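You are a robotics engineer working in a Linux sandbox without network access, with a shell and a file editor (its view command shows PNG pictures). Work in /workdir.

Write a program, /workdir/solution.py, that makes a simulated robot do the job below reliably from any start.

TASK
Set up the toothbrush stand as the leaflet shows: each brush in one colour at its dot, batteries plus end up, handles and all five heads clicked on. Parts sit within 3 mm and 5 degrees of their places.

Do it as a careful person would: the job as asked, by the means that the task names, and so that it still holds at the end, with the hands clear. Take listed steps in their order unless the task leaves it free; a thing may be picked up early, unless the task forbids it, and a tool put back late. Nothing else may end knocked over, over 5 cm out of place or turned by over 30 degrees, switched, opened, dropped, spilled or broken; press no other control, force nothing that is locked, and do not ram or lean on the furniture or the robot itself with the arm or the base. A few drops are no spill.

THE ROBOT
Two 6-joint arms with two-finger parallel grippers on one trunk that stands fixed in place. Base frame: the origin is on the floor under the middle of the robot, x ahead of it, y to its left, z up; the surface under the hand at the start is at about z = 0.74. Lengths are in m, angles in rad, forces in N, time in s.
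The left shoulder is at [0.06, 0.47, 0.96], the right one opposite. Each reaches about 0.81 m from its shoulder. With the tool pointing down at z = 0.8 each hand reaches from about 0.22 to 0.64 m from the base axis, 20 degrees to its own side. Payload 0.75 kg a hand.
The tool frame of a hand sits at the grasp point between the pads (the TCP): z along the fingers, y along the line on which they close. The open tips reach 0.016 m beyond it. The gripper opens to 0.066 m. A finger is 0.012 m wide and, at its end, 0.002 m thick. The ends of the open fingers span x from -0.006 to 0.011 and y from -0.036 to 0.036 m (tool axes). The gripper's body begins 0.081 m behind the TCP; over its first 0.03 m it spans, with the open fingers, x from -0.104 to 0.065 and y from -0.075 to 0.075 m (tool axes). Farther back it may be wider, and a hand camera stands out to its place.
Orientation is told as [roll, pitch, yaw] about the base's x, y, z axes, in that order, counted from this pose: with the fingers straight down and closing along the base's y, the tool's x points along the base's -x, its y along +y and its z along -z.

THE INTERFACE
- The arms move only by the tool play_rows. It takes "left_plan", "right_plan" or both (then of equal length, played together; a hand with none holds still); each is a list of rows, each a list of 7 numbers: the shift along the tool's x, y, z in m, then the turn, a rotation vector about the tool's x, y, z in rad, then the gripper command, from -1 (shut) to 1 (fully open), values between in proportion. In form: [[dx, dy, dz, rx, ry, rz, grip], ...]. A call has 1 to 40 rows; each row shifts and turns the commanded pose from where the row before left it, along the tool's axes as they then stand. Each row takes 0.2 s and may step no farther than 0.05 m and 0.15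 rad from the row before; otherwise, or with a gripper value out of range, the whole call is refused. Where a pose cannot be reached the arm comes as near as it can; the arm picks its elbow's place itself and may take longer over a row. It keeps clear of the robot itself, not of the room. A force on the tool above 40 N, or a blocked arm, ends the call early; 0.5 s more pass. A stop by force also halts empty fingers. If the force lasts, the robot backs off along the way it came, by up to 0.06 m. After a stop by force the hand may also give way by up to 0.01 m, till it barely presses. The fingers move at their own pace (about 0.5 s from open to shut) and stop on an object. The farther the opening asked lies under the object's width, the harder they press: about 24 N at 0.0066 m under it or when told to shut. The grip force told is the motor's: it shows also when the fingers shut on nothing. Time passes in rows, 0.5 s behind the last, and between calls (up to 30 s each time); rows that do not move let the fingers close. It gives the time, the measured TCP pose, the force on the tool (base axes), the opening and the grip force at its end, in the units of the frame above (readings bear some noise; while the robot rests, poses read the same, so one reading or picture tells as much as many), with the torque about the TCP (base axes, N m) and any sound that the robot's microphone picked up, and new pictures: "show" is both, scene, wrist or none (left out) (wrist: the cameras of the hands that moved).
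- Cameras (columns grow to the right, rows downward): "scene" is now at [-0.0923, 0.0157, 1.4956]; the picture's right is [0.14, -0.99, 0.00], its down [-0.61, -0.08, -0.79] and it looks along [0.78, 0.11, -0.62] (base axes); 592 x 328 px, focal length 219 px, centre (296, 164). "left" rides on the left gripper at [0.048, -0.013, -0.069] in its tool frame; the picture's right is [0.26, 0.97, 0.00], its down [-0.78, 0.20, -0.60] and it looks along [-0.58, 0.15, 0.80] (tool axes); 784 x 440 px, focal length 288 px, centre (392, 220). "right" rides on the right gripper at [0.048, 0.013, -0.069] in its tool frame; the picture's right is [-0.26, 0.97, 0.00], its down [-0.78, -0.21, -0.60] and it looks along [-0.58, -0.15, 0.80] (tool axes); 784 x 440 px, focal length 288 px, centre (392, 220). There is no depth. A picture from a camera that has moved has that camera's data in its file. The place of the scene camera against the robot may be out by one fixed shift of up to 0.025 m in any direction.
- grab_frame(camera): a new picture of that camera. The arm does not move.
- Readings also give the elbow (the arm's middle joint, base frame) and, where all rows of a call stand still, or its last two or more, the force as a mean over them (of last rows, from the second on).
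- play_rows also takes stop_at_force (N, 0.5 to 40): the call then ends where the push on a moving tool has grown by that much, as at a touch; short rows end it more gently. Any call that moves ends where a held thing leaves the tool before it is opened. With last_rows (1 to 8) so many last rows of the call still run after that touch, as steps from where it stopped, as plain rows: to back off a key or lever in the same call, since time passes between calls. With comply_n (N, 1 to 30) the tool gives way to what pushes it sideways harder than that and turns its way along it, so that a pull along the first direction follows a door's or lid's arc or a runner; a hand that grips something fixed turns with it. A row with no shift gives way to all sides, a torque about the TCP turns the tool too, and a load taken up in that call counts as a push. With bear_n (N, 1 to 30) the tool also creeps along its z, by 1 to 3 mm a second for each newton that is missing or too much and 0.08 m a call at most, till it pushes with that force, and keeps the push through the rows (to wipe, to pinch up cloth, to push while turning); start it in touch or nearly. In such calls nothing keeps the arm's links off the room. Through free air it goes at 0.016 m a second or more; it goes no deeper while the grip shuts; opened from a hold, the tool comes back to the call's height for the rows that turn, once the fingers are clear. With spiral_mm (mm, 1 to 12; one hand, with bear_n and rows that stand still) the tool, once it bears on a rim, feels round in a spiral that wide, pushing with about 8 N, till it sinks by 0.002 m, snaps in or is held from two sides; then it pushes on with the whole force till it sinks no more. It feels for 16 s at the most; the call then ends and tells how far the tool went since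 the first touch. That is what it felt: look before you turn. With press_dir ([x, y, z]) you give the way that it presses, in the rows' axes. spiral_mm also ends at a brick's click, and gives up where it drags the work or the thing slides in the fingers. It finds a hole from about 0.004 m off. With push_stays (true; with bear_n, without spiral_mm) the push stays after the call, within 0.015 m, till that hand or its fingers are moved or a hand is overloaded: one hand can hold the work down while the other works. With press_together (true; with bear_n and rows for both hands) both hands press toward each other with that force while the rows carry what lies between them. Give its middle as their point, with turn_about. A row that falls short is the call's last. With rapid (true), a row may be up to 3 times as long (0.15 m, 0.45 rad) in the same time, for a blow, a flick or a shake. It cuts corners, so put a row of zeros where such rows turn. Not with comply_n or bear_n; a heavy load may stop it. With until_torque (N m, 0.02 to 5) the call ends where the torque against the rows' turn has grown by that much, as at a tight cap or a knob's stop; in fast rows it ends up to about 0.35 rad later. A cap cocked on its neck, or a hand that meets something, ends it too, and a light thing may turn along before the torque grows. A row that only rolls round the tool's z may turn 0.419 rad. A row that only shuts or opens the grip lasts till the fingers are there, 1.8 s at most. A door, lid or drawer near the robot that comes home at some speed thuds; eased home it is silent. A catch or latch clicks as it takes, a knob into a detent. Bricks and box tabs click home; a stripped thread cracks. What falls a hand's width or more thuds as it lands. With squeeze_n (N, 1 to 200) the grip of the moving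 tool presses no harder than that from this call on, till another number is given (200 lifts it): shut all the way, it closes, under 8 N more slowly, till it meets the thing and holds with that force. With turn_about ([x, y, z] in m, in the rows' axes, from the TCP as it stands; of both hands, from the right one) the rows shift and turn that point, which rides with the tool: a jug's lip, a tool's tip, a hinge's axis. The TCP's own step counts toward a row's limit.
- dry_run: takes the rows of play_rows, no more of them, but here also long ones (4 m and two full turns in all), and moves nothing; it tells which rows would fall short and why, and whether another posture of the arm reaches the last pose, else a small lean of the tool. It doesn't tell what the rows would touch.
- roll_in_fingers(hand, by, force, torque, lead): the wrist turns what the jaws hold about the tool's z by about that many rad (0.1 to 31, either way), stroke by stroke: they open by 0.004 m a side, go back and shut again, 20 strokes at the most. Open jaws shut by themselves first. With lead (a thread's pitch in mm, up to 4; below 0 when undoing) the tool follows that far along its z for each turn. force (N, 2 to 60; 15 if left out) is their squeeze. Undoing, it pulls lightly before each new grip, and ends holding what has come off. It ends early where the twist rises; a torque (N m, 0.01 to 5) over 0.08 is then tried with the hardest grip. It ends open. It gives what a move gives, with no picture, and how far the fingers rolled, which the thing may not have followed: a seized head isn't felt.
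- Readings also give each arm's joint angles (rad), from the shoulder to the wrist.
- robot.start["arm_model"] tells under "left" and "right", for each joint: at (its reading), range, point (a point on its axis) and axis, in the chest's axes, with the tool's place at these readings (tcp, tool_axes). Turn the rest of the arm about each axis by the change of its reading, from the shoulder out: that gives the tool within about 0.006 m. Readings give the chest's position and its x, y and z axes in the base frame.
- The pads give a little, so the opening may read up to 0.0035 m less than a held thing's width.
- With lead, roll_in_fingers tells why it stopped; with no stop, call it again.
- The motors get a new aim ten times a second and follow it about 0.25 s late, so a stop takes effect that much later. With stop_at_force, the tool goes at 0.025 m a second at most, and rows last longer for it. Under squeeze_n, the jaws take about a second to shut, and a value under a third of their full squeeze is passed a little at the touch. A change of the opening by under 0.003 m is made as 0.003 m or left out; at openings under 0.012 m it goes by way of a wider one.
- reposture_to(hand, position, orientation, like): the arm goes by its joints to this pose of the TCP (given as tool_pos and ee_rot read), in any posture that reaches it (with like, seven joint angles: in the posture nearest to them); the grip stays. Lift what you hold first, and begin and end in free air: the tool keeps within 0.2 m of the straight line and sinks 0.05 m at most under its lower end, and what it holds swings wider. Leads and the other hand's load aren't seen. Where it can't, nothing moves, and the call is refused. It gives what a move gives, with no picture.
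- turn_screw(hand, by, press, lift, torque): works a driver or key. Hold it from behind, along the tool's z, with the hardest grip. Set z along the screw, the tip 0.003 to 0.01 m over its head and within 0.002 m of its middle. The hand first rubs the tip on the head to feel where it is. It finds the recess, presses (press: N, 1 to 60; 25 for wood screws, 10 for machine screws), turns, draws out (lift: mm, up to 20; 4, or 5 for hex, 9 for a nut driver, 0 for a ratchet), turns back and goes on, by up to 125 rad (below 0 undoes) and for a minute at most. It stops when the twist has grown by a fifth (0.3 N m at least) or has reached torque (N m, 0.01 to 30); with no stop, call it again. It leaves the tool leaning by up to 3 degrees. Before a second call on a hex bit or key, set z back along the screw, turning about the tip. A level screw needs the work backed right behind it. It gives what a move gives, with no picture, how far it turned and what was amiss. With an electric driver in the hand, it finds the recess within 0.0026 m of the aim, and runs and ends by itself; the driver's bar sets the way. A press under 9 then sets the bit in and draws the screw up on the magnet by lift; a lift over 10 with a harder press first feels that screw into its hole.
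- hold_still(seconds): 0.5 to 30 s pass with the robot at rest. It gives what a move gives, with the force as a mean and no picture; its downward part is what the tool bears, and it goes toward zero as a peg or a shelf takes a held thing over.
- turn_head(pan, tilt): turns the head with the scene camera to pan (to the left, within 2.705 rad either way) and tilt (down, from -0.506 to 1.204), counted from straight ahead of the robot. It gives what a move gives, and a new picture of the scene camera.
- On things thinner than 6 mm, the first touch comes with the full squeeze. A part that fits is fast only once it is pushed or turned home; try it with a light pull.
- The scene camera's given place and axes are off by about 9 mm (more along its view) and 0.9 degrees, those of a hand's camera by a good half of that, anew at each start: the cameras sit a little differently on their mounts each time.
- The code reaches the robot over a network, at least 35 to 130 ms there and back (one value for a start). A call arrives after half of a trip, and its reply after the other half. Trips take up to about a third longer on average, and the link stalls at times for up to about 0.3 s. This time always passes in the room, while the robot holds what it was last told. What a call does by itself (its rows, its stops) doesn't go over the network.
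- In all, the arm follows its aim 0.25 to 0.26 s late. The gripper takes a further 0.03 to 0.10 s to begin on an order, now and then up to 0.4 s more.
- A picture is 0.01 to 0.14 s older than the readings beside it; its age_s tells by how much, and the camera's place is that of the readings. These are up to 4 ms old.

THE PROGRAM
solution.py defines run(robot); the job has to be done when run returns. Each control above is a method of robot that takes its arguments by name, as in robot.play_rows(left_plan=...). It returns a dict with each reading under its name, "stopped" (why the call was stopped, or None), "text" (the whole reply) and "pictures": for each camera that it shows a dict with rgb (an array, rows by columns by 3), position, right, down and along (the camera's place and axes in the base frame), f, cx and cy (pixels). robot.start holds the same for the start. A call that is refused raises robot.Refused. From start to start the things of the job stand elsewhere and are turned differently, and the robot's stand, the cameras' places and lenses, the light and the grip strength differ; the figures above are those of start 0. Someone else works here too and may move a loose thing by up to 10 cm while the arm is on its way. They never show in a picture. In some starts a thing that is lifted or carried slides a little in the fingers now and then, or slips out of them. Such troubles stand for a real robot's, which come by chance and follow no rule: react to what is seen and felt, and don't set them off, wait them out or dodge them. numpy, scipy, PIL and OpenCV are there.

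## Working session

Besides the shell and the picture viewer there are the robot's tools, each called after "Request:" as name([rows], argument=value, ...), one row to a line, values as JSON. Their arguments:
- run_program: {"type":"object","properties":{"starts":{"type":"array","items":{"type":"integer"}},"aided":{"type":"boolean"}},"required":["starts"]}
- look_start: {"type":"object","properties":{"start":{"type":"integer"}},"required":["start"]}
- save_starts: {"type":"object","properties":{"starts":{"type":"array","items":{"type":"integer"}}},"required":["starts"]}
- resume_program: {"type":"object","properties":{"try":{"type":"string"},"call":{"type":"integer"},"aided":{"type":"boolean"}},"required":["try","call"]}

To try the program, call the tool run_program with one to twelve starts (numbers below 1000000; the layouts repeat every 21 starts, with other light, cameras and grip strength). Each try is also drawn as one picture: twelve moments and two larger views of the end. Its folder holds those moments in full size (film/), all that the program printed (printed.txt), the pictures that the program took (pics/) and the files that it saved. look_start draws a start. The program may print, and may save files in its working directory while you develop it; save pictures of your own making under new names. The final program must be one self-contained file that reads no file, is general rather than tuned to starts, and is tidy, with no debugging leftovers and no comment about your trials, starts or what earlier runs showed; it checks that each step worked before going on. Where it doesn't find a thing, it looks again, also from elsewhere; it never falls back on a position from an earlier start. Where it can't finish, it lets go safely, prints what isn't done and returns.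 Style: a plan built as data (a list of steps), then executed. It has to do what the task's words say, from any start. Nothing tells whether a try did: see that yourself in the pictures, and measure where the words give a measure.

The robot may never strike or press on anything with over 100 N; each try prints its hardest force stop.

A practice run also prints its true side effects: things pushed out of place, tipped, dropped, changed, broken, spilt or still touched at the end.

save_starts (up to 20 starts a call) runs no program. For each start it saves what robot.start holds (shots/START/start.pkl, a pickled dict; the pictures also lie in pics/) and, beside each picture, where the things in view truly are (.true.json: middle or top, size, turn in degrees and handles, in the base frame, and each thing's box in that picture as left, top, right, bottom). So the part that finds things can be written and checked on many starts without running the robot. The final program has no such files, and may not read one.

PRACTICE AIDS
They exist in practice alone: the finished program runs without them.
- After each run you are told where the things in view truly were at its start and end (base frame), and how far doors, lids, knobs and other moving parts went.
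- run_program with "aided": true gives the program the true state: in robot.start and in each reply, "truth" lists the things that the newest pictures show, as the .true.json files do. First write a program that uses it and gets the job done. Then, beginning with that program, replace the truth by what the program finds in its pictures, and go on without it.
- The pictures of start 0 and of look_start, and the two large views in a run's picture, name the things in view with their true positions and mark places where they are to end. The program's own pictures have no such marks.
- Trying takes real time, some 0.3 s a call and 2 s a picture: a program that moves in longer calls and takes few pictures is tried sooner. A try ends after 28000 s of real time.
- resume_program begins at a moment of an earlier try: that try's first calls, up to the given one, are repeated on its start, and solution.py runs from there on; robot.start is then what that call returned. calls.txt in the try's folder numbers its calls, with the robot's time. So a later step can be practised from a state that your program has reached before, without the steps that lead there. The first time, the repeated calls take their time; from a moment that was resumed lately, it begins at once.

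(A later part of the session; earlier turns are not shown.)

```bash
cd /workdir; cat src/80_work.py src/75_plan.py
```

```text
# ------------------------------------------------------------ handling parts

HOVER = 4 * MM
LEAD = 2.5 * MM
STALLED = 4.5 * MM
# Offsets of the aim, in mm along the tool's x and y, for one try after another.
AIMS = [(0, 0), (0, 0), (1.2, 0), (-1.2, 0), (0, 1.2), (0, -1.2)]


class Lost(Trouble):
    """A thing is not where the map has it."""

    def __init__(self, thing, where):
        super().__init__(f"the {thing.name} is not where it was")
        self.thing, self.where = thing, where


def steadied(prior, pose, axis, spread):
    """A prior that also holds the turn about one of a pose's axes to a spread (degrees)."""
    return prior + np.outer(*[np.r_[0, 0, 0, pose[:3, axis]] / (spread * DEG)] * 2)


def straightened(pose, point):
    """The pose set upright about one of its own points."""
    straight = level(0, 0, 0, yaw_of(pose))
    return shifted(straight, carry(pose, point) - carry(straight, point))


def guesses(pose, spread, way):
    """Poses and reaches (pixels) to start fits from, for a doubt (mm) mostly along a way."""
    return [(pose, 4), (pose, 2 * spread + 3), (pose, 4 * spread + 4),
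            *((shifted(pose, unit(way) * sign * spread * MM), spread + 4) for sign in (-1, 1))]


def swung(pose, point, rotation):
    """The pose turned about a point, by a rotation vector."""
    return frame(point, turn(rotation)) @ shifted(pose, -point)


def in_the_fingers(part, tool, looseness=1):
    """The prior for a part that is pinched, and so turns about the pinch."""
    lever = np.eye(6)
    lever[:3, 3:] = np.cross(np.eye(3), part.pose[:3, 3] - carry(tool, PINCH)).T
    tilts = (2.5, 4, 2.5) if part.kind == "head" else (1.2, 4, 1.5)
    prior = lever.T @ doubt((2, 1, 2.5), tilts, tool) @ lever / looseness ** 2
    return steadied(prior, part.pose, 2, 0.1) if part.kind == "handle" else prior


def height_over(hand, home):
    return hand.tool[2, 3] - home[2, 3]


class Fitter:
    """The skills of one pick and one placement."""

    def __init__(self, place, eyes):
        self.place, self.eyes = place, eyes
        self.drift = np.eye(4)

    def sight(self, part, view, spread, facing=False):
        """Puts a part on the map where a close view shows it."""
        place, board = self.place, part.carrier
        twist = 0.1 if (board or part.kind == "handle") and not facing else 6
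        if board and spread > 1.5:
            found = track(board, view, doubt(spread, (0.4, 0.4, 2)),
                          guesses(board.pose, spread, view.eye - part.middle),
                          place.things(board), place.riders(board))
            NOTE("board", board, view, found, step_between(board.pose, found.pose))
            if found.match < 0.4:
                raise Lost(board, board.middle)
            place.put(board, straightened(found.pose, part.seat[:3, 3]))
            spread = 1.2
        prior = doubt(spread, (0.7, 0.7, twist) if part.upright else 4)
        found = track(part, view, prior, guesses(part.pose, spread, view.eye - part.middle),
                      place.things(part))
        NOTE("pre", part, view, found, step_between(part.pose, found.pose))
        if found.merit(part) < 0.33 or found.count < 15:
            raise Lost(part, part.middle)
        pose = found.pose
        if part.kind in ROUND:
            pose = pose @ level(0, 0, 0, yaw_of(invert(pose) @ part.pose))
        part.pose = straightened(pose, part.shape.middle) if part.upright else pose

    def face(self, part):
        """Looks at a handle's button or a flat of the tube, to be sure how it is turned."""
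        place, point, options = self.place, carry(part.pose, Z * 0.055), []
        for hand in place.hands:
            for tool in place.viewpoints(hand, point, (0.16, 0.19, 0.23), TABLE + 0.09,
                                         tilts=range(12, 49, 12)):
                eye = (tool @ hand.mount)[:3, 3]
                angle = angle_between(eye - point, -part.pose[:3, 1])
                angle = min(angle, np.pi - angle) if part.kind == "tube" else angle
                if angle < 65 * DEG and not hidden(point + AROUND, eye, place.things(part)).any():
                    options.append((angle + 3 * length(eye - point) + 0.3 * hand.parked, hand, tool))
        if options:
            view = place.look_from(*min(options, key=lambda option: option[0])[1:])
            self.sight(part, view, 6, facing=True)
            if part.kind == "tube":
                self.eyes.read_tube(part, [view])
                print(" inks", part.inks)

    def reach_for(self, part, move):
        """Brings the open fingers round a part, steering by camera."""
        place, hand = self.place, move.hand
        back = frame(-Z * stand_off(part, move.grasp))
        hand.jaw = FULL_OPEN
        place.travel(hand, part.pose @ move.grasp @ back @ frame(-Z * 0.01))
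        for spread in (6, 2, 2):
            tool, expected = part.pose @ move.grasp, part.middle
            hand.settle(tool @ back, tool[:3, 2], tries=1)
            self.sight(part, hand.look(), spread)
            if length(part.middle - expected) < 4 * MM:
                break
        hand.set_jaw(move.width + 2 * JAW_MARGIN)
        hand.slide(part.pose @ move.grasp @ frame(-Z * 0.01), 0.008)
        for _ in range(3):
            tool = part.pose @ move.grasp
            hand.settle(tool, tool[:3, 2], MM)
            self.sight(part, hand.look(), 1.5)
            miss = localise(hand.tool, (part.pose @ move.grasp)[:3, 3])
            print(" at", miss / MM)
            if np.all(np.abs(miss) < np.array([1.6, 2, 2]) * MM):
                return
        raise Trouble(f"the fingers did not get round the {part.name}")

    def pick(self, part, move):
        hand = move.hand
        self.reach_for(part, move)
        hold, before = invert(hand.tool) @ part.pose, hand.tool
        hand.set_jaw(0, SQUEEZE.get(part.kind, 200))
        print(" grip", (step_between(before, hand.tool) * 1e3).round(1), round(hand.opening / MM, 1), hand.reply[hand.side + "_finger_force"])
        if not (0.25 if part.kind == "tube" else 0.6) < hand.opening / move.width < 1.25:
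            hand.set_jaw(move.width + 2 * JAW_MARGIN)
            raise Trouble(f"the fingers missed the {part.name}")
        hand.load, hand.width, hand.match = part, hand.opening, 0.55
        if move.grip.askew:
            skew = wrap(yaw_of(move.grasp) - np.pi / 2, np.pi)
            hold = swung(hold, PINCH, skew * hold[:3, 2])
        hand.grip = hand.hold = shifted(hold, -Y * carry(hold, Z * move.grip.height * MM)[1])
        part.carrier = part.seat = None
        hand.slide(shifted(hand.goal, Z * 0.02), SLOW)
        print(" lift", hand.reply[hand.side + "_wrist_force"], step_between(hand.goal, hand.tool)[:3] / MM)
        hand.slide(shifted(hand.goal, Z * 0.02))
        if self.see_load(hand, hand.look(), 5) < 0.2:
            raise Trouble(f"the {part.name} is held badly")

    @staticmethod
    def feel_load(hand):
        if hand.opening < 0.3 * hand.width:
            part, hand.load = hand.load, None
            part.pose = None
            raise Lost(part, carry(hand.tool, PINCH))

    def see_load(self, hand, view, spread):
        """Fits the held part, which tells how it lies in the fingers; gives the fit's match."""
        self.feel_load(hand)
        part, pose = hand.load.at(view.tool @ hand.grip), view.tool @ hand.hold
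        found = track(part, view, in_the_fingers(part, view.tool), guesses(pose, spread, Z))
        NOTE("held", part, view, found, step_between(hand.hold, invert(view.tool) @ found.pose))
        if found.match < 0.8 * hand.match:
            axes = [view.tool[:3, 1], *[pose[:3, 2]] * (part.kind in ("hood", "head"))]
            slips = [swung(pose, carry(view.tool, PINCH), axis * angle * DEG)
                     for axis in axes for angle in (-24, -12, 12, 24)]
            slips += [shifted(pose, pose[:3, 2] * shift * MM) for shift in (-14, -7, 0, 7)]
            slipped = track(part, view, in_the_fingers(part, view.tool, 4),
                            [(slip, 10) for slip in slips])
            NOTE("slip", part, view, slipped, step_between(hand.hold, invert(view.tool) @ slipped.pose))
            if slipped.match > found.match + 0.08:
                found, hand.grip = slipped, invert(view.tool) @ slipped.pose
        if found.match > 0.25:
            hand.hold = invert(view.tool) @ found.pose
            hand.match = (hand.match + found.match) / 2
        return found.match

    def see_stand(self, view, spread, more=()):
        """Notes by how much a view shows the stand off the map."""
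        place = self.place
        stand = place.stand
        others = [thing.at(self.drift @ thing.pose) for thing in place.things(place.stand)]
        found = track(stand, view, doubt(2, 0.15), guesses(self.drift @ stand.pose, spread, Z),
                      [*others, *more])
        NOTE("stand", stand, view, found, step_between(stand.pose, found.pose))
        if found.match < 0.4 and found.count > 40:
            raise Lost(place.stand, stand.middle)
        self.drift = found.pose @ invert(place.stand.pose)

    def see_seated(self, view, part, spread, more=()):
        """Fits a part on the stand, in a view for which the stand's drift is known."""
        others = [thing.at(self.drift @ thing.pose) for thing in self.place.things(part)]
        trial = part.at(self.drift @ part.pose)
        found = track(trial, view, doubt(spread, (0.7, 0.7, 0.1)),
                      guesses(trial.pose, max(spread), Z), [*others, *more])
        NOTE("base", part, view, found, step_between(trial.pose, found.pose))
        return found

    def aim(self, hand, base, seat, spread):
        """Looks, and gives the tool's pose that has the held part in its seat."""
        view = hand.look()
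        self.see_load(hand, view, spread)
        held = hand.load.at(view.tool @ hand.hold)
        self.see_stand(view, spread, [held])
        target = (self.drift @ base.pose if base is self.place.stand
                  else self.see_seated(view, base, (1, 1, 0.4), [held]).pose) @ seat
        if held.kind in ROUND:
            target = target @ level(0, 0, 0, yaw_of(invert(target) @ held.pose))
        miss = step_between(held.pose, target)
        print(" miss", (miss[:3] / MM).round(2), (miss[3:] / DEG).round(1))
        home = target @ invert(hand.hold)
        if hand.arm.leeway(home) < -0.06:
            raise Trouble(f"the {held.name} has slid too far in the fingers")
        return home

    @staticmethod
    def lower(hand, home, height, stride):
        """Goes down a tool pose's upright line to a height, or till it stalls."""
        while hand.goal[2, 3] > home[2, 3] + height + 0.1 * MM:
            next_height = max(height, hand.goal[2, 3] - home[2, 3] - stride)
            hand.slide(shifted(home, Z * next_height), SLOW)
            behind = hand.tool[2, 3] - hand.goal[2, 3]
            print(f"   {next_height / MM:.0f}:{(hand.tool[2, 3] - home[2, 3]) / MM:.1f}({hand.reply[hand.side + '_wrist_force'][2]:.0f})", ((hand.tool - home)[:2, 3] / MM).round(1), end="")
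            if behind > STALLED:
                return False
            if behind < 0.5 * STALLED:
                hand.learn(0.5)
        return True

    def line_up(self, hand, base, seat, home, height, offset):
        """Holds the part at a height over its seat, till two looks agree on the way in."""
        for _ in range(4):
            before = home
            hand.settle(shifted(home, Z * height + offset), tolerance=0.5 * MM, tries=4)
            home = self.aim(hand, base, seat, 2)
            change = step_between(before, home)
            if length(change[:2]) < 0.7 * MM and length(change[3:]) < 1.5 * DEG:
                break
        return home

    @staticmethod
    def press(hand, home, floor, force, strongest):
        """Feeds the part down its line, harder whenever it sticks.

        Ends at a click, at the floor or past the strongest force; true in the first two cases.
        """
        while "snap" not in hand.sounds and (height := height_over(hand, home)) > floor:
            if force > strongest:
                return False
            try:
                hand.push(shifted(home, Z * (height - LEAD)), -Z * force)
            except Stopped as stop:
                print(stop)
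                return "snap" in hand.sounds
            print(f"   {force}N:{height_over(hand, home) / MM:.1f}({hand.reply[hand.side + '_wrist_force'][2]:.0f})", ((hand.tool - home)[:2, 3] / MM).round(1), hand.sounds, end="")
            force += 4 * (height - height_over(hand, home) < MM)
        return True

    def enter(self, hand, base, seat, home, step, offset):
        """Takes the lined-up part a little way into its fit; gives its home, or None if it jams."""
        depth, entry, inside = step.depth * MM, step.entry * MM, (step.entry - 3) * MM
        if depth > entry:
            if not self.lower(hand, shifted(home, offset), entry + HOVER,
                              max(0.005, (depth - entry) / 4)):
                return None
            home = self.aim(hand, base, seat, 1.5)
        hand.sounds = ""
        self.lower(hand, shifted(home, offset), entry, 0.003)
        self.press(hand, shifted(home, offset), inside, 0, 8)
        print()
        home = self.aim(hand, base, seat, 1.5)
        if height_over(hand, home) < inside + MM:
            return home
        foot, target = ((tool @ hand.hold)[:2, 3] for tool in (hand.tool, home))
        if length(foot - target) < 1.5 * MM and self.press(hand, home, inside, 8, 16):
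            return home
        return None

    def drive_home(self, hand, base, seat, home, step):
        """Pushes the part all the way into its seat; tells whether it got there."""
        for _ in range(3):
            if step.clicks:
                self.press(hand, home, -0.012, 4, 32)
            elif self.press(hand, home, 2 * MM, 0, 20):
                self.press(hand, home, -4 * MM, 4, 4)
            print()
            hand.relax()
            home = self.aim(hand, base, seat, 2)
            if "snap" in hand.sounds if step.clicks else height_over(hand, home) < 2 * MM:
                return True
            print("NOT HOME")
        return False

    def insert(self, hand, base, step, goal):
        """Steers the held part into its seat, trying again where it jams.

        False if it is in, but would not click.
        """
        seat, hover = invert(base.pose) @ goal, step.depth * MM + HOVER
        home, self.drift = goal @ invert(hand.hold), np.eye(4)
        self.place.travel(hand, shifted(home, Z * (hover + 0.02)))
        hand.settle(shifted(home, Z * (hover + 0.012)), tolerance=3 * MM, tries=2)
        home = self.aim(hand, base, seat, 5)
        for x, y in AIMS:
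            offset = home[:3, :2] @ [x, y] * [MM, MM, 0]
            home = self.line_up(hand, base, seat, home, hover, offset)
            entered = self.enter(hand, base, seat, home, step, offset)
            if entered is not None:
                if self.drive_home(hand, base, seat, entered, step):
                    return True
                if step.clicks and height_over(hand, entered) < 4 * MM:
                    return False
            print("AGAIN")
            hand.relax()
            hand.slide(shifted(home, Z * (hover + 0.005)), SLOW)
        raise Trouble(f"the {hand.load.name} did not go in")

    def set_down(self, hand, goal):
        self.place.travel(hand, shifted(goal @ invert(hand.hold), Z * 0.025))
        self.see_load(hand, hand.look(), 4)
        home, part = goal @ invert(hand.hold), hand.load
        hand.settle(shifted(home, Z * 0.01), tolerance=2 * MM)
        self.lower(hand, home, 3 * MM, 0.003)
        hand.sounds = ""
        self.press(hand, home, -0.012, 0, 4)
        print()
        hand.relax()
        self.release(hand)
        if part.upright:
            part.pose = level(*part.pose[:3, 3], yaw_of(part.pose))

    @staticmethod
    def release(hand):
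        part, back = hand.load, frame(-Z * stand_off(hand.load, invert(hand.hold)))
        part.pose, hand.load = hand.tool @ hand.hold, None
        hand.set_jaw(hand.width + 2 * JAW_MARGIN)
        hand.slide(hand.goal @ back, 0.008)

    def sits(self, part, view):
        """Tells whether a view shows a part in its seat."""
        self.see_stand(view, 2)
        found = self.see_seated(view, part, (2, 2, 2))
        miss = part.at(found.pose).middle - carry(self.drift, part.middle)
        return found.match > 0.35 and length(miss) < 3 * MM

    def check(self, hand, part):
        """Makes sure that a part stayed in its seat when the fingers left it."""
        if not self.sits(part, hand.look()):
            print("DOUBT")
            tools = self.place.viewpoints(hand, part.middle, (0.18, 0.22))
            if not any(self.sits(part, self.place.look_from(hand, tool))
                       for tool in tools[::len(tools) // 3 + 1]):
                raise Lost(part, part.middle)

    def pull_stand(self, hand, grasp, wall, poses):
        """Pinches a wall of the stand and pulls it through some poses."""
        place, width = self.place, wall[3] * MM
        hand.jaw, self.drift = width + 2 * WALL_MARGIN, np.eye(4)
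        place.travel(hand, shifted(poses[0] @ grasp, Z * 0.03))
        hand.settle(shifted(poses[0] @ grasp, Z * 0.02), tries=1)
        self.see_stand(hand.look(), 5)
        tool = self.drift @ poses[0] @ grasp
        hand.settle(shifted(tool, Z * 0.012))
        if self.lower(hand, tool, 0, 0.004):
            hand.set_jaw(0)
        print(" pinch", hand.opening, (hand.tool - tool)[:3, 3] * 1e3)
        if abs(hand.opening - width) > 0.005:
            raise Trouble("the fingers missed the stand")
        offset = tool[:3, 3] - (poses[0] @ grasp)[:3, 3]
        try:
            hand.haul([hand.arm.joints(shifted(pose @ grasp, offset)) for pose in poses[1:]])
            print(" dragged", hand.opening, step_between(hand.goal, hand.tool) * 1e3, hand.reply[hand.side + "_wrist_force"])
        finally:
            hand.relax()
            end = hand.tool @ invert(grasp)
            place.put(place.stand, level(*end[:2, 3], TABLE, yaw_of(end)))
            hand.set_jaw(width + WALL_MARGIN)
            hand.slide(shifted(hand.goal, Z * 0.04), 0.008)


# ----------------------------------------------------------------- the plan

@dataclass
class Step:
    """One part onto its base (the stand, or the last part of a kind in that socket).

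    Heights are in mm: z is that of the part's foot on the base; it has to come
    from higher by depth, and its fit is close over the last entry of that.
    """
    kind: str
    socket: str
    base: str
    z: float
    depth: float
    entry: float
    clicks: bool = False
    y: float = 0

    @property
    def seat(self):
        x = SOCKET_X[self.socket] if self.base == "stand" else 0
        return level(x * MM, self.y * MM, self.z * MM)


PLAN = [*(Step("case", colour, "stand", 10, 17, 17) for colour in COLOURS),
        *(Step("battery", colour, "case", 8, 36, 36) for colour in COLOURS),
        *(Step("handle", colour, "case", 36, 22, 8, clicks=True) for colour in COLOURS),
        *(Step("ring", colour, "handle", 82, 26, 7) for colour in COLOURS),
        *(Step("head", colour, "handle", 90, 18, 18, clicks=True) for colour in COLOURS),
        *(Step("head", "hood", "stand", 22, 16.5, 16.5, clicks=True, y=y) for y in (PEG_Y, -PEG_Y)),
        Step("hood", "hood", "stand", 22, 72, 5),
        Step("tube", "tube", "stand", 13, 14, 14),
        Step("cup", "cup", "stand", 19, 8, 8)]


def finished(stand):
    """Each step's part as it will stand in the end."""
    parts, tops, result = kit(), {}, []
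    for step in PLAN:
        part = next(part for part in parts if part.kind == step.kind and part.pose is None)
        part.pose = tops.get((step.base, step.socket), stand.pose) @ step.seat
        tops[step.kind, step.socket] = part.pose
        result.append(part)
    return result
```

```bash
cd /workdir; cat src/90_job.py src/70_grasps.py src/60_world.py
```

```text
# ------------------------------------------------------------------- the job

class Job:
    """Carries out the plan."""

    def __init__(self, robot):
        self.place = Workplace(robot)
        self.eyes = Eyes(self.place)
        self.fitter = Fitter(self.place, self.eyes)
        self.tops, self.lost, self.undone, self.strokes = {}, [], [], 0
        self.faults = (Trouble, ValueError, robot.Refused)

    def spots(self, part, avoid=()):
        """Poses on free parts of the table where a part can wait."""
        place, ground = self.place, self.eyes.table(0.02)
        points = ground.at(TABLE)[ground.open & self.eyes.on_table(ground)]
        things = [*place.things(part), *avoid]
        room = np.min([length(points[:, :2] - thing.middle[:2]) - thing.shape.high[:2].max()
                       if thing in place.parts and thing.upright
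                       else thing.distance(points + Z * 0.005) for thing in things], axis=0)
        reach = np.array([length(points[:, :2] - hand.arm.shoulder[:2]) for hand in place.hands])
        spots, room = [], room - part.shape.high[:2].max()
        for away in (reach.max(0), *np.maximum(np.abs(reach - 0.42), 0.08)):
            merit = np.where(room > 0.025, np.minimum(room, 0.1) - away, -np.inf)
            for _ in range(3):
                if merit.max() > -np.inf:
                    spots.append(level(*points[merit.argmax()]))
                    merit[length(points - spots[-1][:3, 3]) < 0.08] = -np.inf
        return spots

    def carry_out(self, part, move):
        """Makes a move that ends on the table."""
        self.fitter.pick(part, move)
        turned = 0 if part.kind in ROUND or not move.grip.askew else yaw_of(move.grasp @ move.hand.hold)
        self.fitter.set_down(move.hand, move.goal @ level(0, 0, 0, turned))

    def way_aside(self, part, avoid):
        """The move that puts a part out of the way, clear of some places."""
        grasps, things = Grasps(self.place, part), self.place.things(part)
        starts = grasps.costs(part.pose, things)
        move = min((grasps.join(starts, grasps.costs(spot, things), spot, range(len(AZIMUTHS)))
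                    for spot in self.spots(part, avoid)), key=lambda move: move.cost)
        if move.cost == np.inf:
            raise Trouble(f"the {part.name} cannot be moved out of the way")
        return move

    def in_the_way(self, part):
        """The loose parts that are worth moving to get at one."""
        grasps, things = Grasps(self.place, part), self.place.things(part)
        near = [other for other in things if other in self.place.parts and not other.seated
                and length(other.middle - part.middle) < 0.2]
        return min((group for size in range(3) for group in itertools.combinations(near, size)),
                   key=lambda group: 2 * len(group) + grasps.costs(
                       part.pose, [thing for thing in things if thing not in group]).min())

    def choose(self, parts, goal):
        """The part to move next and its moves: one of these parts, or one in their way."""
        for relay in (False, True):
            plans = [(part, Grasps(self.place, part).plan(goal, self.spots(part) if relay else []))
                     for part in parts]
            part, moves = min(plans, key=lambda plan: sum(move.cost for move in plan[1]))
            if moves[0].cost < 4 and not relay:
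                return part, moves
        if moves[0].cost > 4:
            for other in self.in_the_way(part):
                return other, [self.way_aside(other, [other.at(part.pose), other.at(other.pose)])]
        if sum(move.cost for move in moves) == np.inf:
            raise Trouble(f"no way to bring the {part.name} to its place")
        return part, moves

    def put_down(self, hand):
        """Sets whatever a hand holds on a free spot: upright if it can, else as it is held."""
        place, part = self.place, hand.load
        held = frame(rotation=(hand.tool @ hand.hold)[:3, :3])
        held = shifted(held, -Z * carry(held, part.shape.skin)[:, 2].min())
        for rest in (np.eye(4), held):
            goals = np.array([spot @ level(0, 0, 0, azimuth) @ rest
                              for spot in self.spots(part) for azimuth in AZIMUTHS])
            tools = goals @ invert(hand.hold)
            gaps = place.clearance(tools, gripper_balls(hand.width + 2 * JAW_MARGIN), place.things())
            merit = np.where(gaps > 0, np.minimum(hand.arm.leeway(tools), 0.3 + gaps), 0)
            if merit.max() > 0.03:
                break
        self.fitter.set_down(hand, goals[merit.argmax()])

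    def free_hands(self):
        """After trouble: backs the hands out, puts down what they hold and parks them."""
        for hand in sorted(self.place.hands, key=lambda hand: hand.parked):
            if not hand.parked:
                hand.relax()
                hand.slide(shifted(hand.goal, Z * 0.04 if hand.load else -0.04 * hand.goal[:3, 2]),
                           0.006)
                if hand.load:
                    self.fitter.feel_load(hand)
                    self.put_down(hand)
                self.place.park(hand)
        return True

    def keep_at(self, action, *arguments):
        """Does something, tidying up and trying again when it goes wrong."""
        failures = []
        while len(failures) < 6:
            try:
                if failures or any(hand.load for hand in self.place.hands):
                    self.free_hands()
                while self.lost:
                    self.eyes.search(self.lost[-1].thing, self.lost.pop().where)
                while not action(*arguments):
                    pass
                return
            except self.faults as trouble:
                print("TROUBLE", repr(trouble), len(self.place.robot.calls))
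                failures.append(trouble)
                if isinstance(trouble, Lost):
                    self.lost.append(trouble)
        raise failures[-1]

    def slide_stand(self):
        """Makes one stroke of sliding the stand; true if none is needed."""
        place, slider = self.place, Slider(self.place)
        drag = slider.plan()
        print("drag", round(slider.cost, 1), drag.end / [1, 1, DEG], [(s[0][:2], len(s[1])) for s in drag.strokes], [t.name for t in drag.swept])
        self.strokes += 1
        if not drag.strokes or self.strokes > 8:
            return True
        lane = [place.stand.at(pose) for _, poses in drag.strokes for pose in poses]
        for part in drag.swept:
            self.carry_out(part, self.way_aside(part, lane))
        _, hand, grasp = slider.hold(drag.strokes[0], place.things(place.stand))
        self.lost.append(Lost(place.stand, None))
        self.fitter.pull_stand(hand, grasp, *drag.strokes[0])
        self.eyes.search(self.lost.pop().thing, None)
        print(" found", place.stand.pose[:2, 3], yaw_of(place.stand.pose) / DEG)
        return False

    def do(self, step):
        """Brings a step's part one move nearer to its seat; true once it sits there."""
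        place, fitter = self.place, self.fitter
        base = place.stand if step.base == "stand" else self.tops.get((step.base, step.socket))
        if base is None:
            raise Trouble(f"its {step.base} is not in place")
        goal = base.pose @ step.seat
        parts = [part for part in place.parts if part.kind == step.kind and not part.seated
                 and (part.colour not in COLOURS or part.colour == step.socket)]
        if all(part.pose is None for part in parts):
            self.eyes.search(parts[0], None)
        parts = [part for part in parts if part.pose is not None]
        if step.kind in ("handle", "tube"):
            fitter.face(parts[0])
        part, moves = self.choose(parts, goal)
        print("STEP", step.kind, step.socket, part.name, [(m.hand.side, round(float(m.cost), 1), round(np.degrees(np.arccos(-m.grasp[2, 2]))), round(m.width / MM)) for m in moves], CLOCK())
        move = moves[0]
        if len(moves) > 1 or part not in parts:
            self.carry_out(part, move)
            return False
        fitter.pick(part, move)
        if not fitter.insert(move.hand, base, step, move.goal):
            self.undone.append(f"the {part.name} at the {step.socket} socket did not click")
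        fitter.release(move.hand)
        part.pose, part.carrier, part.seat = goal, place.stand, invert(place.stand.pose) @ goal
        fitter.check(move.hand, part)
        self.tops[step.kind, step.socket] = part
        TRUTH(move.hand, part, place.stand)
        return True

    def get_bearings(self):
        """Calibrates the arms and maps the table."""
        place = self.place
        for hand in place.hands:
            place.park(hand, directly=True)
        self.eyes.first_glance()
        print(self.eyes.survey(self.eyes.calibrate(), place.fixtures + place.parts), [p.name for p in place.parts if p.pose is None or not p.upright])

    def attempt(self, name, action, *arguments):
        """Keeps at something; notes it as not done if it fails for good."""
        try:
            self.keep_at(action, *arguments)
        except self.faults as trouble:
            self.undone.append(f"{name}: {trouble}")

    def run(self):
        self.get_bearings()
        self.attempt("sliding the stand", self.slide_stand)
        for step in PLAN:
            SAVE(self, step)
            self.attempt(f"{step.kind} at the {step.socket} socket", self.do, step)
        self.attempt("clearing the hands", self.free_hands)


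def run(robot):
    job = Job(robot)
    try:
        job.run()
    except job.faults as trouble:
        job.undone.append(f"the rest of the job: {trouble}")
    for line in job.undone:
        print("Not done:", line)


# ---------------------------------------------------------- choosing grasps

PINCH = np.array([3.7, 0, 10]) * MM
FINGERTIP = np.array([3.7, 0, 15.7]) * MM
TILTS = np.array([-45, -30, -15, 0, 8, 16, 24, 32, 40, 48, 56]) * DEG
AZIMUTHS = np.arange(0, 360, 10) * DEG
JAW_MARGIN = 5 * MM


@dataclass
class Grip:
    """Where to pinch a part, in mm and degrees.

    A flat place takes the tool at an azimuth, or half a turn from that.  A grip that
    is askew by up to some angle, and short of the part's axis, only serves to fetch it.
    """
    height: float
    width: float
    azimuth: float = None
    askew: float = 0
    short: float = 0


# The grips of each kind, best first.
GRIPS = {"case": [Grip(30, 26)],
         "battery": [Grip(47, 14.3), Grip(30, 14.3)],
         "handle": [Grip(68, 24)],
         "ring": [Grip(7.7, 21.6)],
         "head": [Grip(24, 12.1), Grip(36, 10.2), Grip(48, 8.2)],
         "hood": [Grip(70, 40, 90), Grip(74, 56, 90, askew=30, short=12)],
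         "tube": [Grip(98, 8.2, 0), Grip(32, 28)],
         "cup": [Grip(64, 55.9), Grip(74, 56.8)]}
RELAY = {"head": 1.0, "ring": 0.6, "tube": 0.1}
SQUEEZE = {"hood": 12, "tube": 10, "cup": 10}


@dataclass
class Move:
    """One hand takes a part by a grasp (the tool in the part's frame) to a pose."""
    hand: Hand
    grasp: np.ndarray
    grip: Grip
    goal: np.ndarray
    cost: float

    @property
    def width(self):
        return self.grip.width * MM


def stand_off(part, grasp):
    """How far the tool backs out along its fingers to be well clear of the part."""
    skin = localise(grasp, part.shape.skin)
    between = np.abs(skin[:, 0] - PINCH[0]) < 0.03
    return 0.028 - skin[between, 2].min(initial=0)


class Grasps:
    """Rates all ways to hold a part, by hand, grip, tilt and azimuth."""

    def __init__(self, place, part):
        self.place, self.part, self.grips = place, part, GRIPS[part.kind]
        self.tools = np.array([[[
            level(0, 0, 0, azimuth) @ tool_pose((-grip.short * MM, 0, grip.height * MM), 0, tilt)
            @ frame(-PINCH) for azimuth in AZIMUTHS] for tilt in TILTS] for grip in self.grips])
        self.own = np.zeros(self.tools.shape[:3])
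        for number, grip in enumerate(self.grips):
            gaps = place.clearance(self.tools[number].reshape(-1, 4, 4),
                                   gripper_balls(grip.width * MM), [part.at(np.eye(4))], table=False)
            fits = gaps.reshape(len(TILTS), -1) > -1.5 * MM
            awkward = 0.3 * number + ((TILTS - 16 * DEG) / (50 * DEG)) ** 2 + 0.5 * (TILTS < 0)
            self.own[number] = awkward[:, None]
            if grip.azimuth is not None:
                skew = np.abs(wrap(AZIMUTHS / DEG - grip.azimuth, 180))
                fits &= skew < grip.askew + 1
                self.own[number] += skew / 30
            if part.kind == "head":
                self.own[number] += 0.5 * ramp(-np.sin(AZIMUTHS), 0.6, 0.9)
            self.own[number][~fits] = np.inf

    def costs(self, pose, things, exact=False):
        """What it costs to have the part in a pose, for every way to hold it."""
        costs = np.full((2, *self.own.shape), np.inf)
        things = [thing for thing in things
                  if length(thing.middle - pose[:3, 3]) < thing.shape.radius + 0.3]
        for side, hand in enumerate(self.place.hands):
            for number, grip in enumerate(self.grips):
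                tools = pose @ self.tools[number]
                leeway = np.minimum(hand.arm.leeway(tools.reshape(-1, 4, 4)),
                                    hand.arm.leeway(shifted(tools, Z * 0.04).reshape(-1, 4, 4)))
                leeway = leeway.reshape(tools.shape[:2])
                live = (leeway > 0.03) & np.isfinite(self.own[number])
                if not live.any() or (exact and grip.askew):
                    continue
                tools, balls = tools[live], gripper_balls(grip.width * MM + 2 * JAW_MARGIN)
                gaps = self.place.clearance(tools, balls, things)
                for shift in [*(Z * np.array([[0.02], [0.045], [0.075]])),
                              *(-tools[:, :3, 2] * np.array([[[0.02]], [[0.045]]]))]:
                    free = gaps > 0
                    gaps[free] = np.minimum(gaps[free], self.place.clearance(
                        shifted(tools, shift)[free], balls, things))
                cost = (2.5 * ramp(gaps, 12 * MM, 0) ** 2 + 1.5 * ramp(leeway[live], 0.3, 0) ** 2
                        + self.own[number][live])
                costs[side, number][live] = np.where(gaps > 0.5 * MM, cost, np.inf)
        return costs

    def join(self, starts, ends, goal, turns):
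        """The cheapest move between two cost tables, the goal turned by any of some steps."""
        totals = np.array([starts + np.roll(ends, -steps, axis=-1) for steps in turns])
        choice, side, *way = np.unravel_index(totals.argmin(), totals.shape)
        return Move(self.place.hands[side], self.tools[tuple(way)], self.grips[way[0]],
                    goal @ level(0, 0, 0, AZIMUTHS[turns[choice]]), totals.min())

    def turns(self):
        """The azimuth steps by which the part may be turned without a difference."""
        count = len(AZIMUTHS)
        return (range(count) if self.part.kind in ROUND
                else (0, count // 2) if self.part.kind == "hood" else (0,))

    def plan(self, goal, spots):
        """The moves that bring the part to a goal: directly, or by way of one of the spots."""
        things, anyhow = self.place.things(self.part), range(len(AZIMUTHS))
        starts, ends = self.costs(self.part.pose, things), self.costs(goal, things, True)
        best = [self.join(starts, ends, goal, self.turns())]
        for spot in spots if best[0].cost > 4 else ():
            middles = self.costs(spot, things)
            for steps in (0,) if self.part.kind in ROUND else anyhow:
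                there = np.roll(middles, -steps, axis=-1)
                moves = [self.join(starts, there, spot @ level(0, 0, 0, AZIMUTHS[steps]),
                                   anyhow if self.part.kind in ROUND else (0,)),
                         self.join(there, ends, goal, self.turns())]
                if sum(move.cost for move in moves) + 1 < sum(move.cost for move in best):
                    best = moves
        return best

# ------------------------------------------------------------ the workplace

CRUISE = 0.135


def kit():
    parts = []
    for colour in COLOURS:
        parts += [Thing(f"{colour} case", "case", case_shape(colour), colour),
                  Thing(f"{colour} handle", "handle", handle_shape(colour), colour),
                  Thing(f"{colour} ring", "ring", ring_shape(colour), colour)]
    parts += [Thing("tube", "tube", TUBE, "red"), Thing("cup", "cup", CUP, "yellow"),
              Thing("hood", "hood", HOOD, "clear")]
    parts += [Thing("battery", "battery", BATTERY, "red") for _ in range(3)]
    return parts + [Thing("head", "head", HEAD, "white") for _ in range(5)]


class Workplace:
    """What stands where, and how the hands get about in it."""

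    def __init__(self, robot):
        self.robot = robot
        self.hands = [Hand(robot, "left"), Hand(robot, "right")]
        self.stand = Thing("stand", "stand", STAND, "white")
        self.leaflet = Thing("leaflet", "leaflet", LEAFLET, "white")
        self.handle_board = Thing("handle board", "board", HANDLE_BOARD, "wood")
        self.peg_board = Thing("peg board", "board", PEG_BOARD, "wood")
        self.fixtures = [self.stand, self.leaflet, self.handle_board, self.peg_board]
        self.parts = kit()
        for part in self.parts:
            part.carrier = {"handle": self.handle_board, "ring": self.peg_board,
                            "head": self.peg_board}.get(part.kind)
        for head, peg in zip(self.parts[-len(HEAD_PEGS):], HEAD_PEGS):
            head.seat = peg

    def riders(self, carrier):
        return [part for part in self.parts if part.carrier is carrier and part.seat is not None]

    def put(self, thing, pose):
        """Puts a thing on the map, with all that rides on it."""
        thing.pose = pose
        for rider in self.riders(thing):
            rider.pose = None if pose is None else pose @ rider.seat

    def things(self, *without):
        """Everything whose place is known and that no hand holds."""
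        without = [*without, *(hand.load for hand in self.hands)]
        return [thing for thing in self.fixtures + self.parts
                if thing.pose is not None and thing not in without]

    @staticmethod
    def clearance(tools, balls, things, table=True):
        """For each tool pose, the least gap (up to 3 cm) from balls in its frame."""
        centres = balls[:, :3] @ np.swapaxes(tools[:, :3, :3], 1, 2) + tools[:, None, :3, 3]
        gaps = centres[..., 2] - (TABLE if table else 0)
        for thing in things:
            beyond = np.abs(localise(thing.pose, centres) - thing.shape.middle)
            near = np.all(beyond < thing.shape.high - thing.shape.middle + balls[:, 3:] + 0.03, -1)
            if near.any():
                gaps[near] = np.minimum(gaps[near], thing.distance(centres[near]))
        return np.minimum((gaps - balls[:, 3]).min(1), 0.03)

    @staticmethod
    def bulk(hand):
        """Balls for a hand's gripper and for what it holds."""
        balls = gripper_balls(hand.opening)
        if hand.load:
            skin = carry(hand.hold, hand.load.shape.skin[::5])
            balls = np.vstack([balls, np.c_[skin, np.zeros(len(skin))]])
        return balls

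    def route(self, hand, tool):
        """Joint paths up, across and down to a pose, no higher than is needed."""
        ends, balls, things = np.array([hand.goal, tool]), self.bulk(hand), self.things()
        tight = self.clearance(ends, balls, things) - MM
        lowest = [(carry(end, balls[:, :3])[:, 2] - balls[:, 3]).min() for end in ends]
        short = length(ends[0, :3, 3] - ends[1, :3, 3]) < 0.03
        for height in np.arange(TABLE + (0 if short else CRUISE), TABLE + 0.34, 0.02):
            up, down = (hand.line(end, shifted(end, Z * max(0, height - low)))
                        for end, low in zip(ends, lowest))
            across = np.linspace(up[-1], down[-1], int(np.abs(down[-1] - up[-1]).max() / 0.04) + 2)
            tools = np.array([hand.arm.tool(joints) for joints in across])
            away = length(tools[:, None, :3, 3] - ends[:, :3, 3])
            if np.all(self.clearance(tools, balls, things)
                      > np.minimum((tight + 0.3 * away).min(1), 0.022)):
                break
        return up, across, [*down[::-1], hand.arm.joints(tool)]

    def move(self, hand, tool):
        paths = zip(self.route(hand, tool), (GENTLE, FAST, GENTLE))
        hand.play([command for path, pace in paths for command in hand.commands(path, pace)])

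    def travel(self, hand, tool):
        """Moves a hand through free air, with the other one out of the way."""
        for other in self.hands:
            if other is not hand or (hand.astray and not hand.load):
                self.park(other)
        self.move(hand, tool)

    def park(self, hand, directly=False):
        if not hand.parked:
            rest = tool_pose((0.33, 0.55 * hand.arm.sign, 1.04), 0.3 * hand.arm.sign, 0)
            if not directly:
                self.move(hand, rest)
            hand.reposture(rest)
            hand.parked = True

    def viewpoints(self, hand, point, distances, floor=TABLE + 0.16, swings=range(-90, 91, 15),
                   tilts=range(-12, 37, 12)):
        """Free tool poses from which the camera sees a point below the fingertips."""
        bearing = np.arctan2(*(point - hand.arm.shoulder)[1::-1])
        sight = turn(Y * -15 * DEG) @ Z
        tools = np.array([tool_pose(point, bearing + swing * DEG, tilt * DEG)
                          @ frame(-hand.mount[:3, 3] - distance * sight)
                          for distance in distances for swing in swings for tilt in tilts])
        tools = tools[(hand.arm.leeway(tools) > 0.05) & (tools[:, 2, 3] > floor)]
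        return tools[self.clearance(tools, gripper_balls(FULL_OPEN), self.things()) > 0.029]

    def look_from(self, hand, tool):
        self.travel(hand, tool)
        hand.jaw = hand.jaw if hand.load else FULL_OPEN
        hand.play([hand.command] * 2)
        return hand.look()
```

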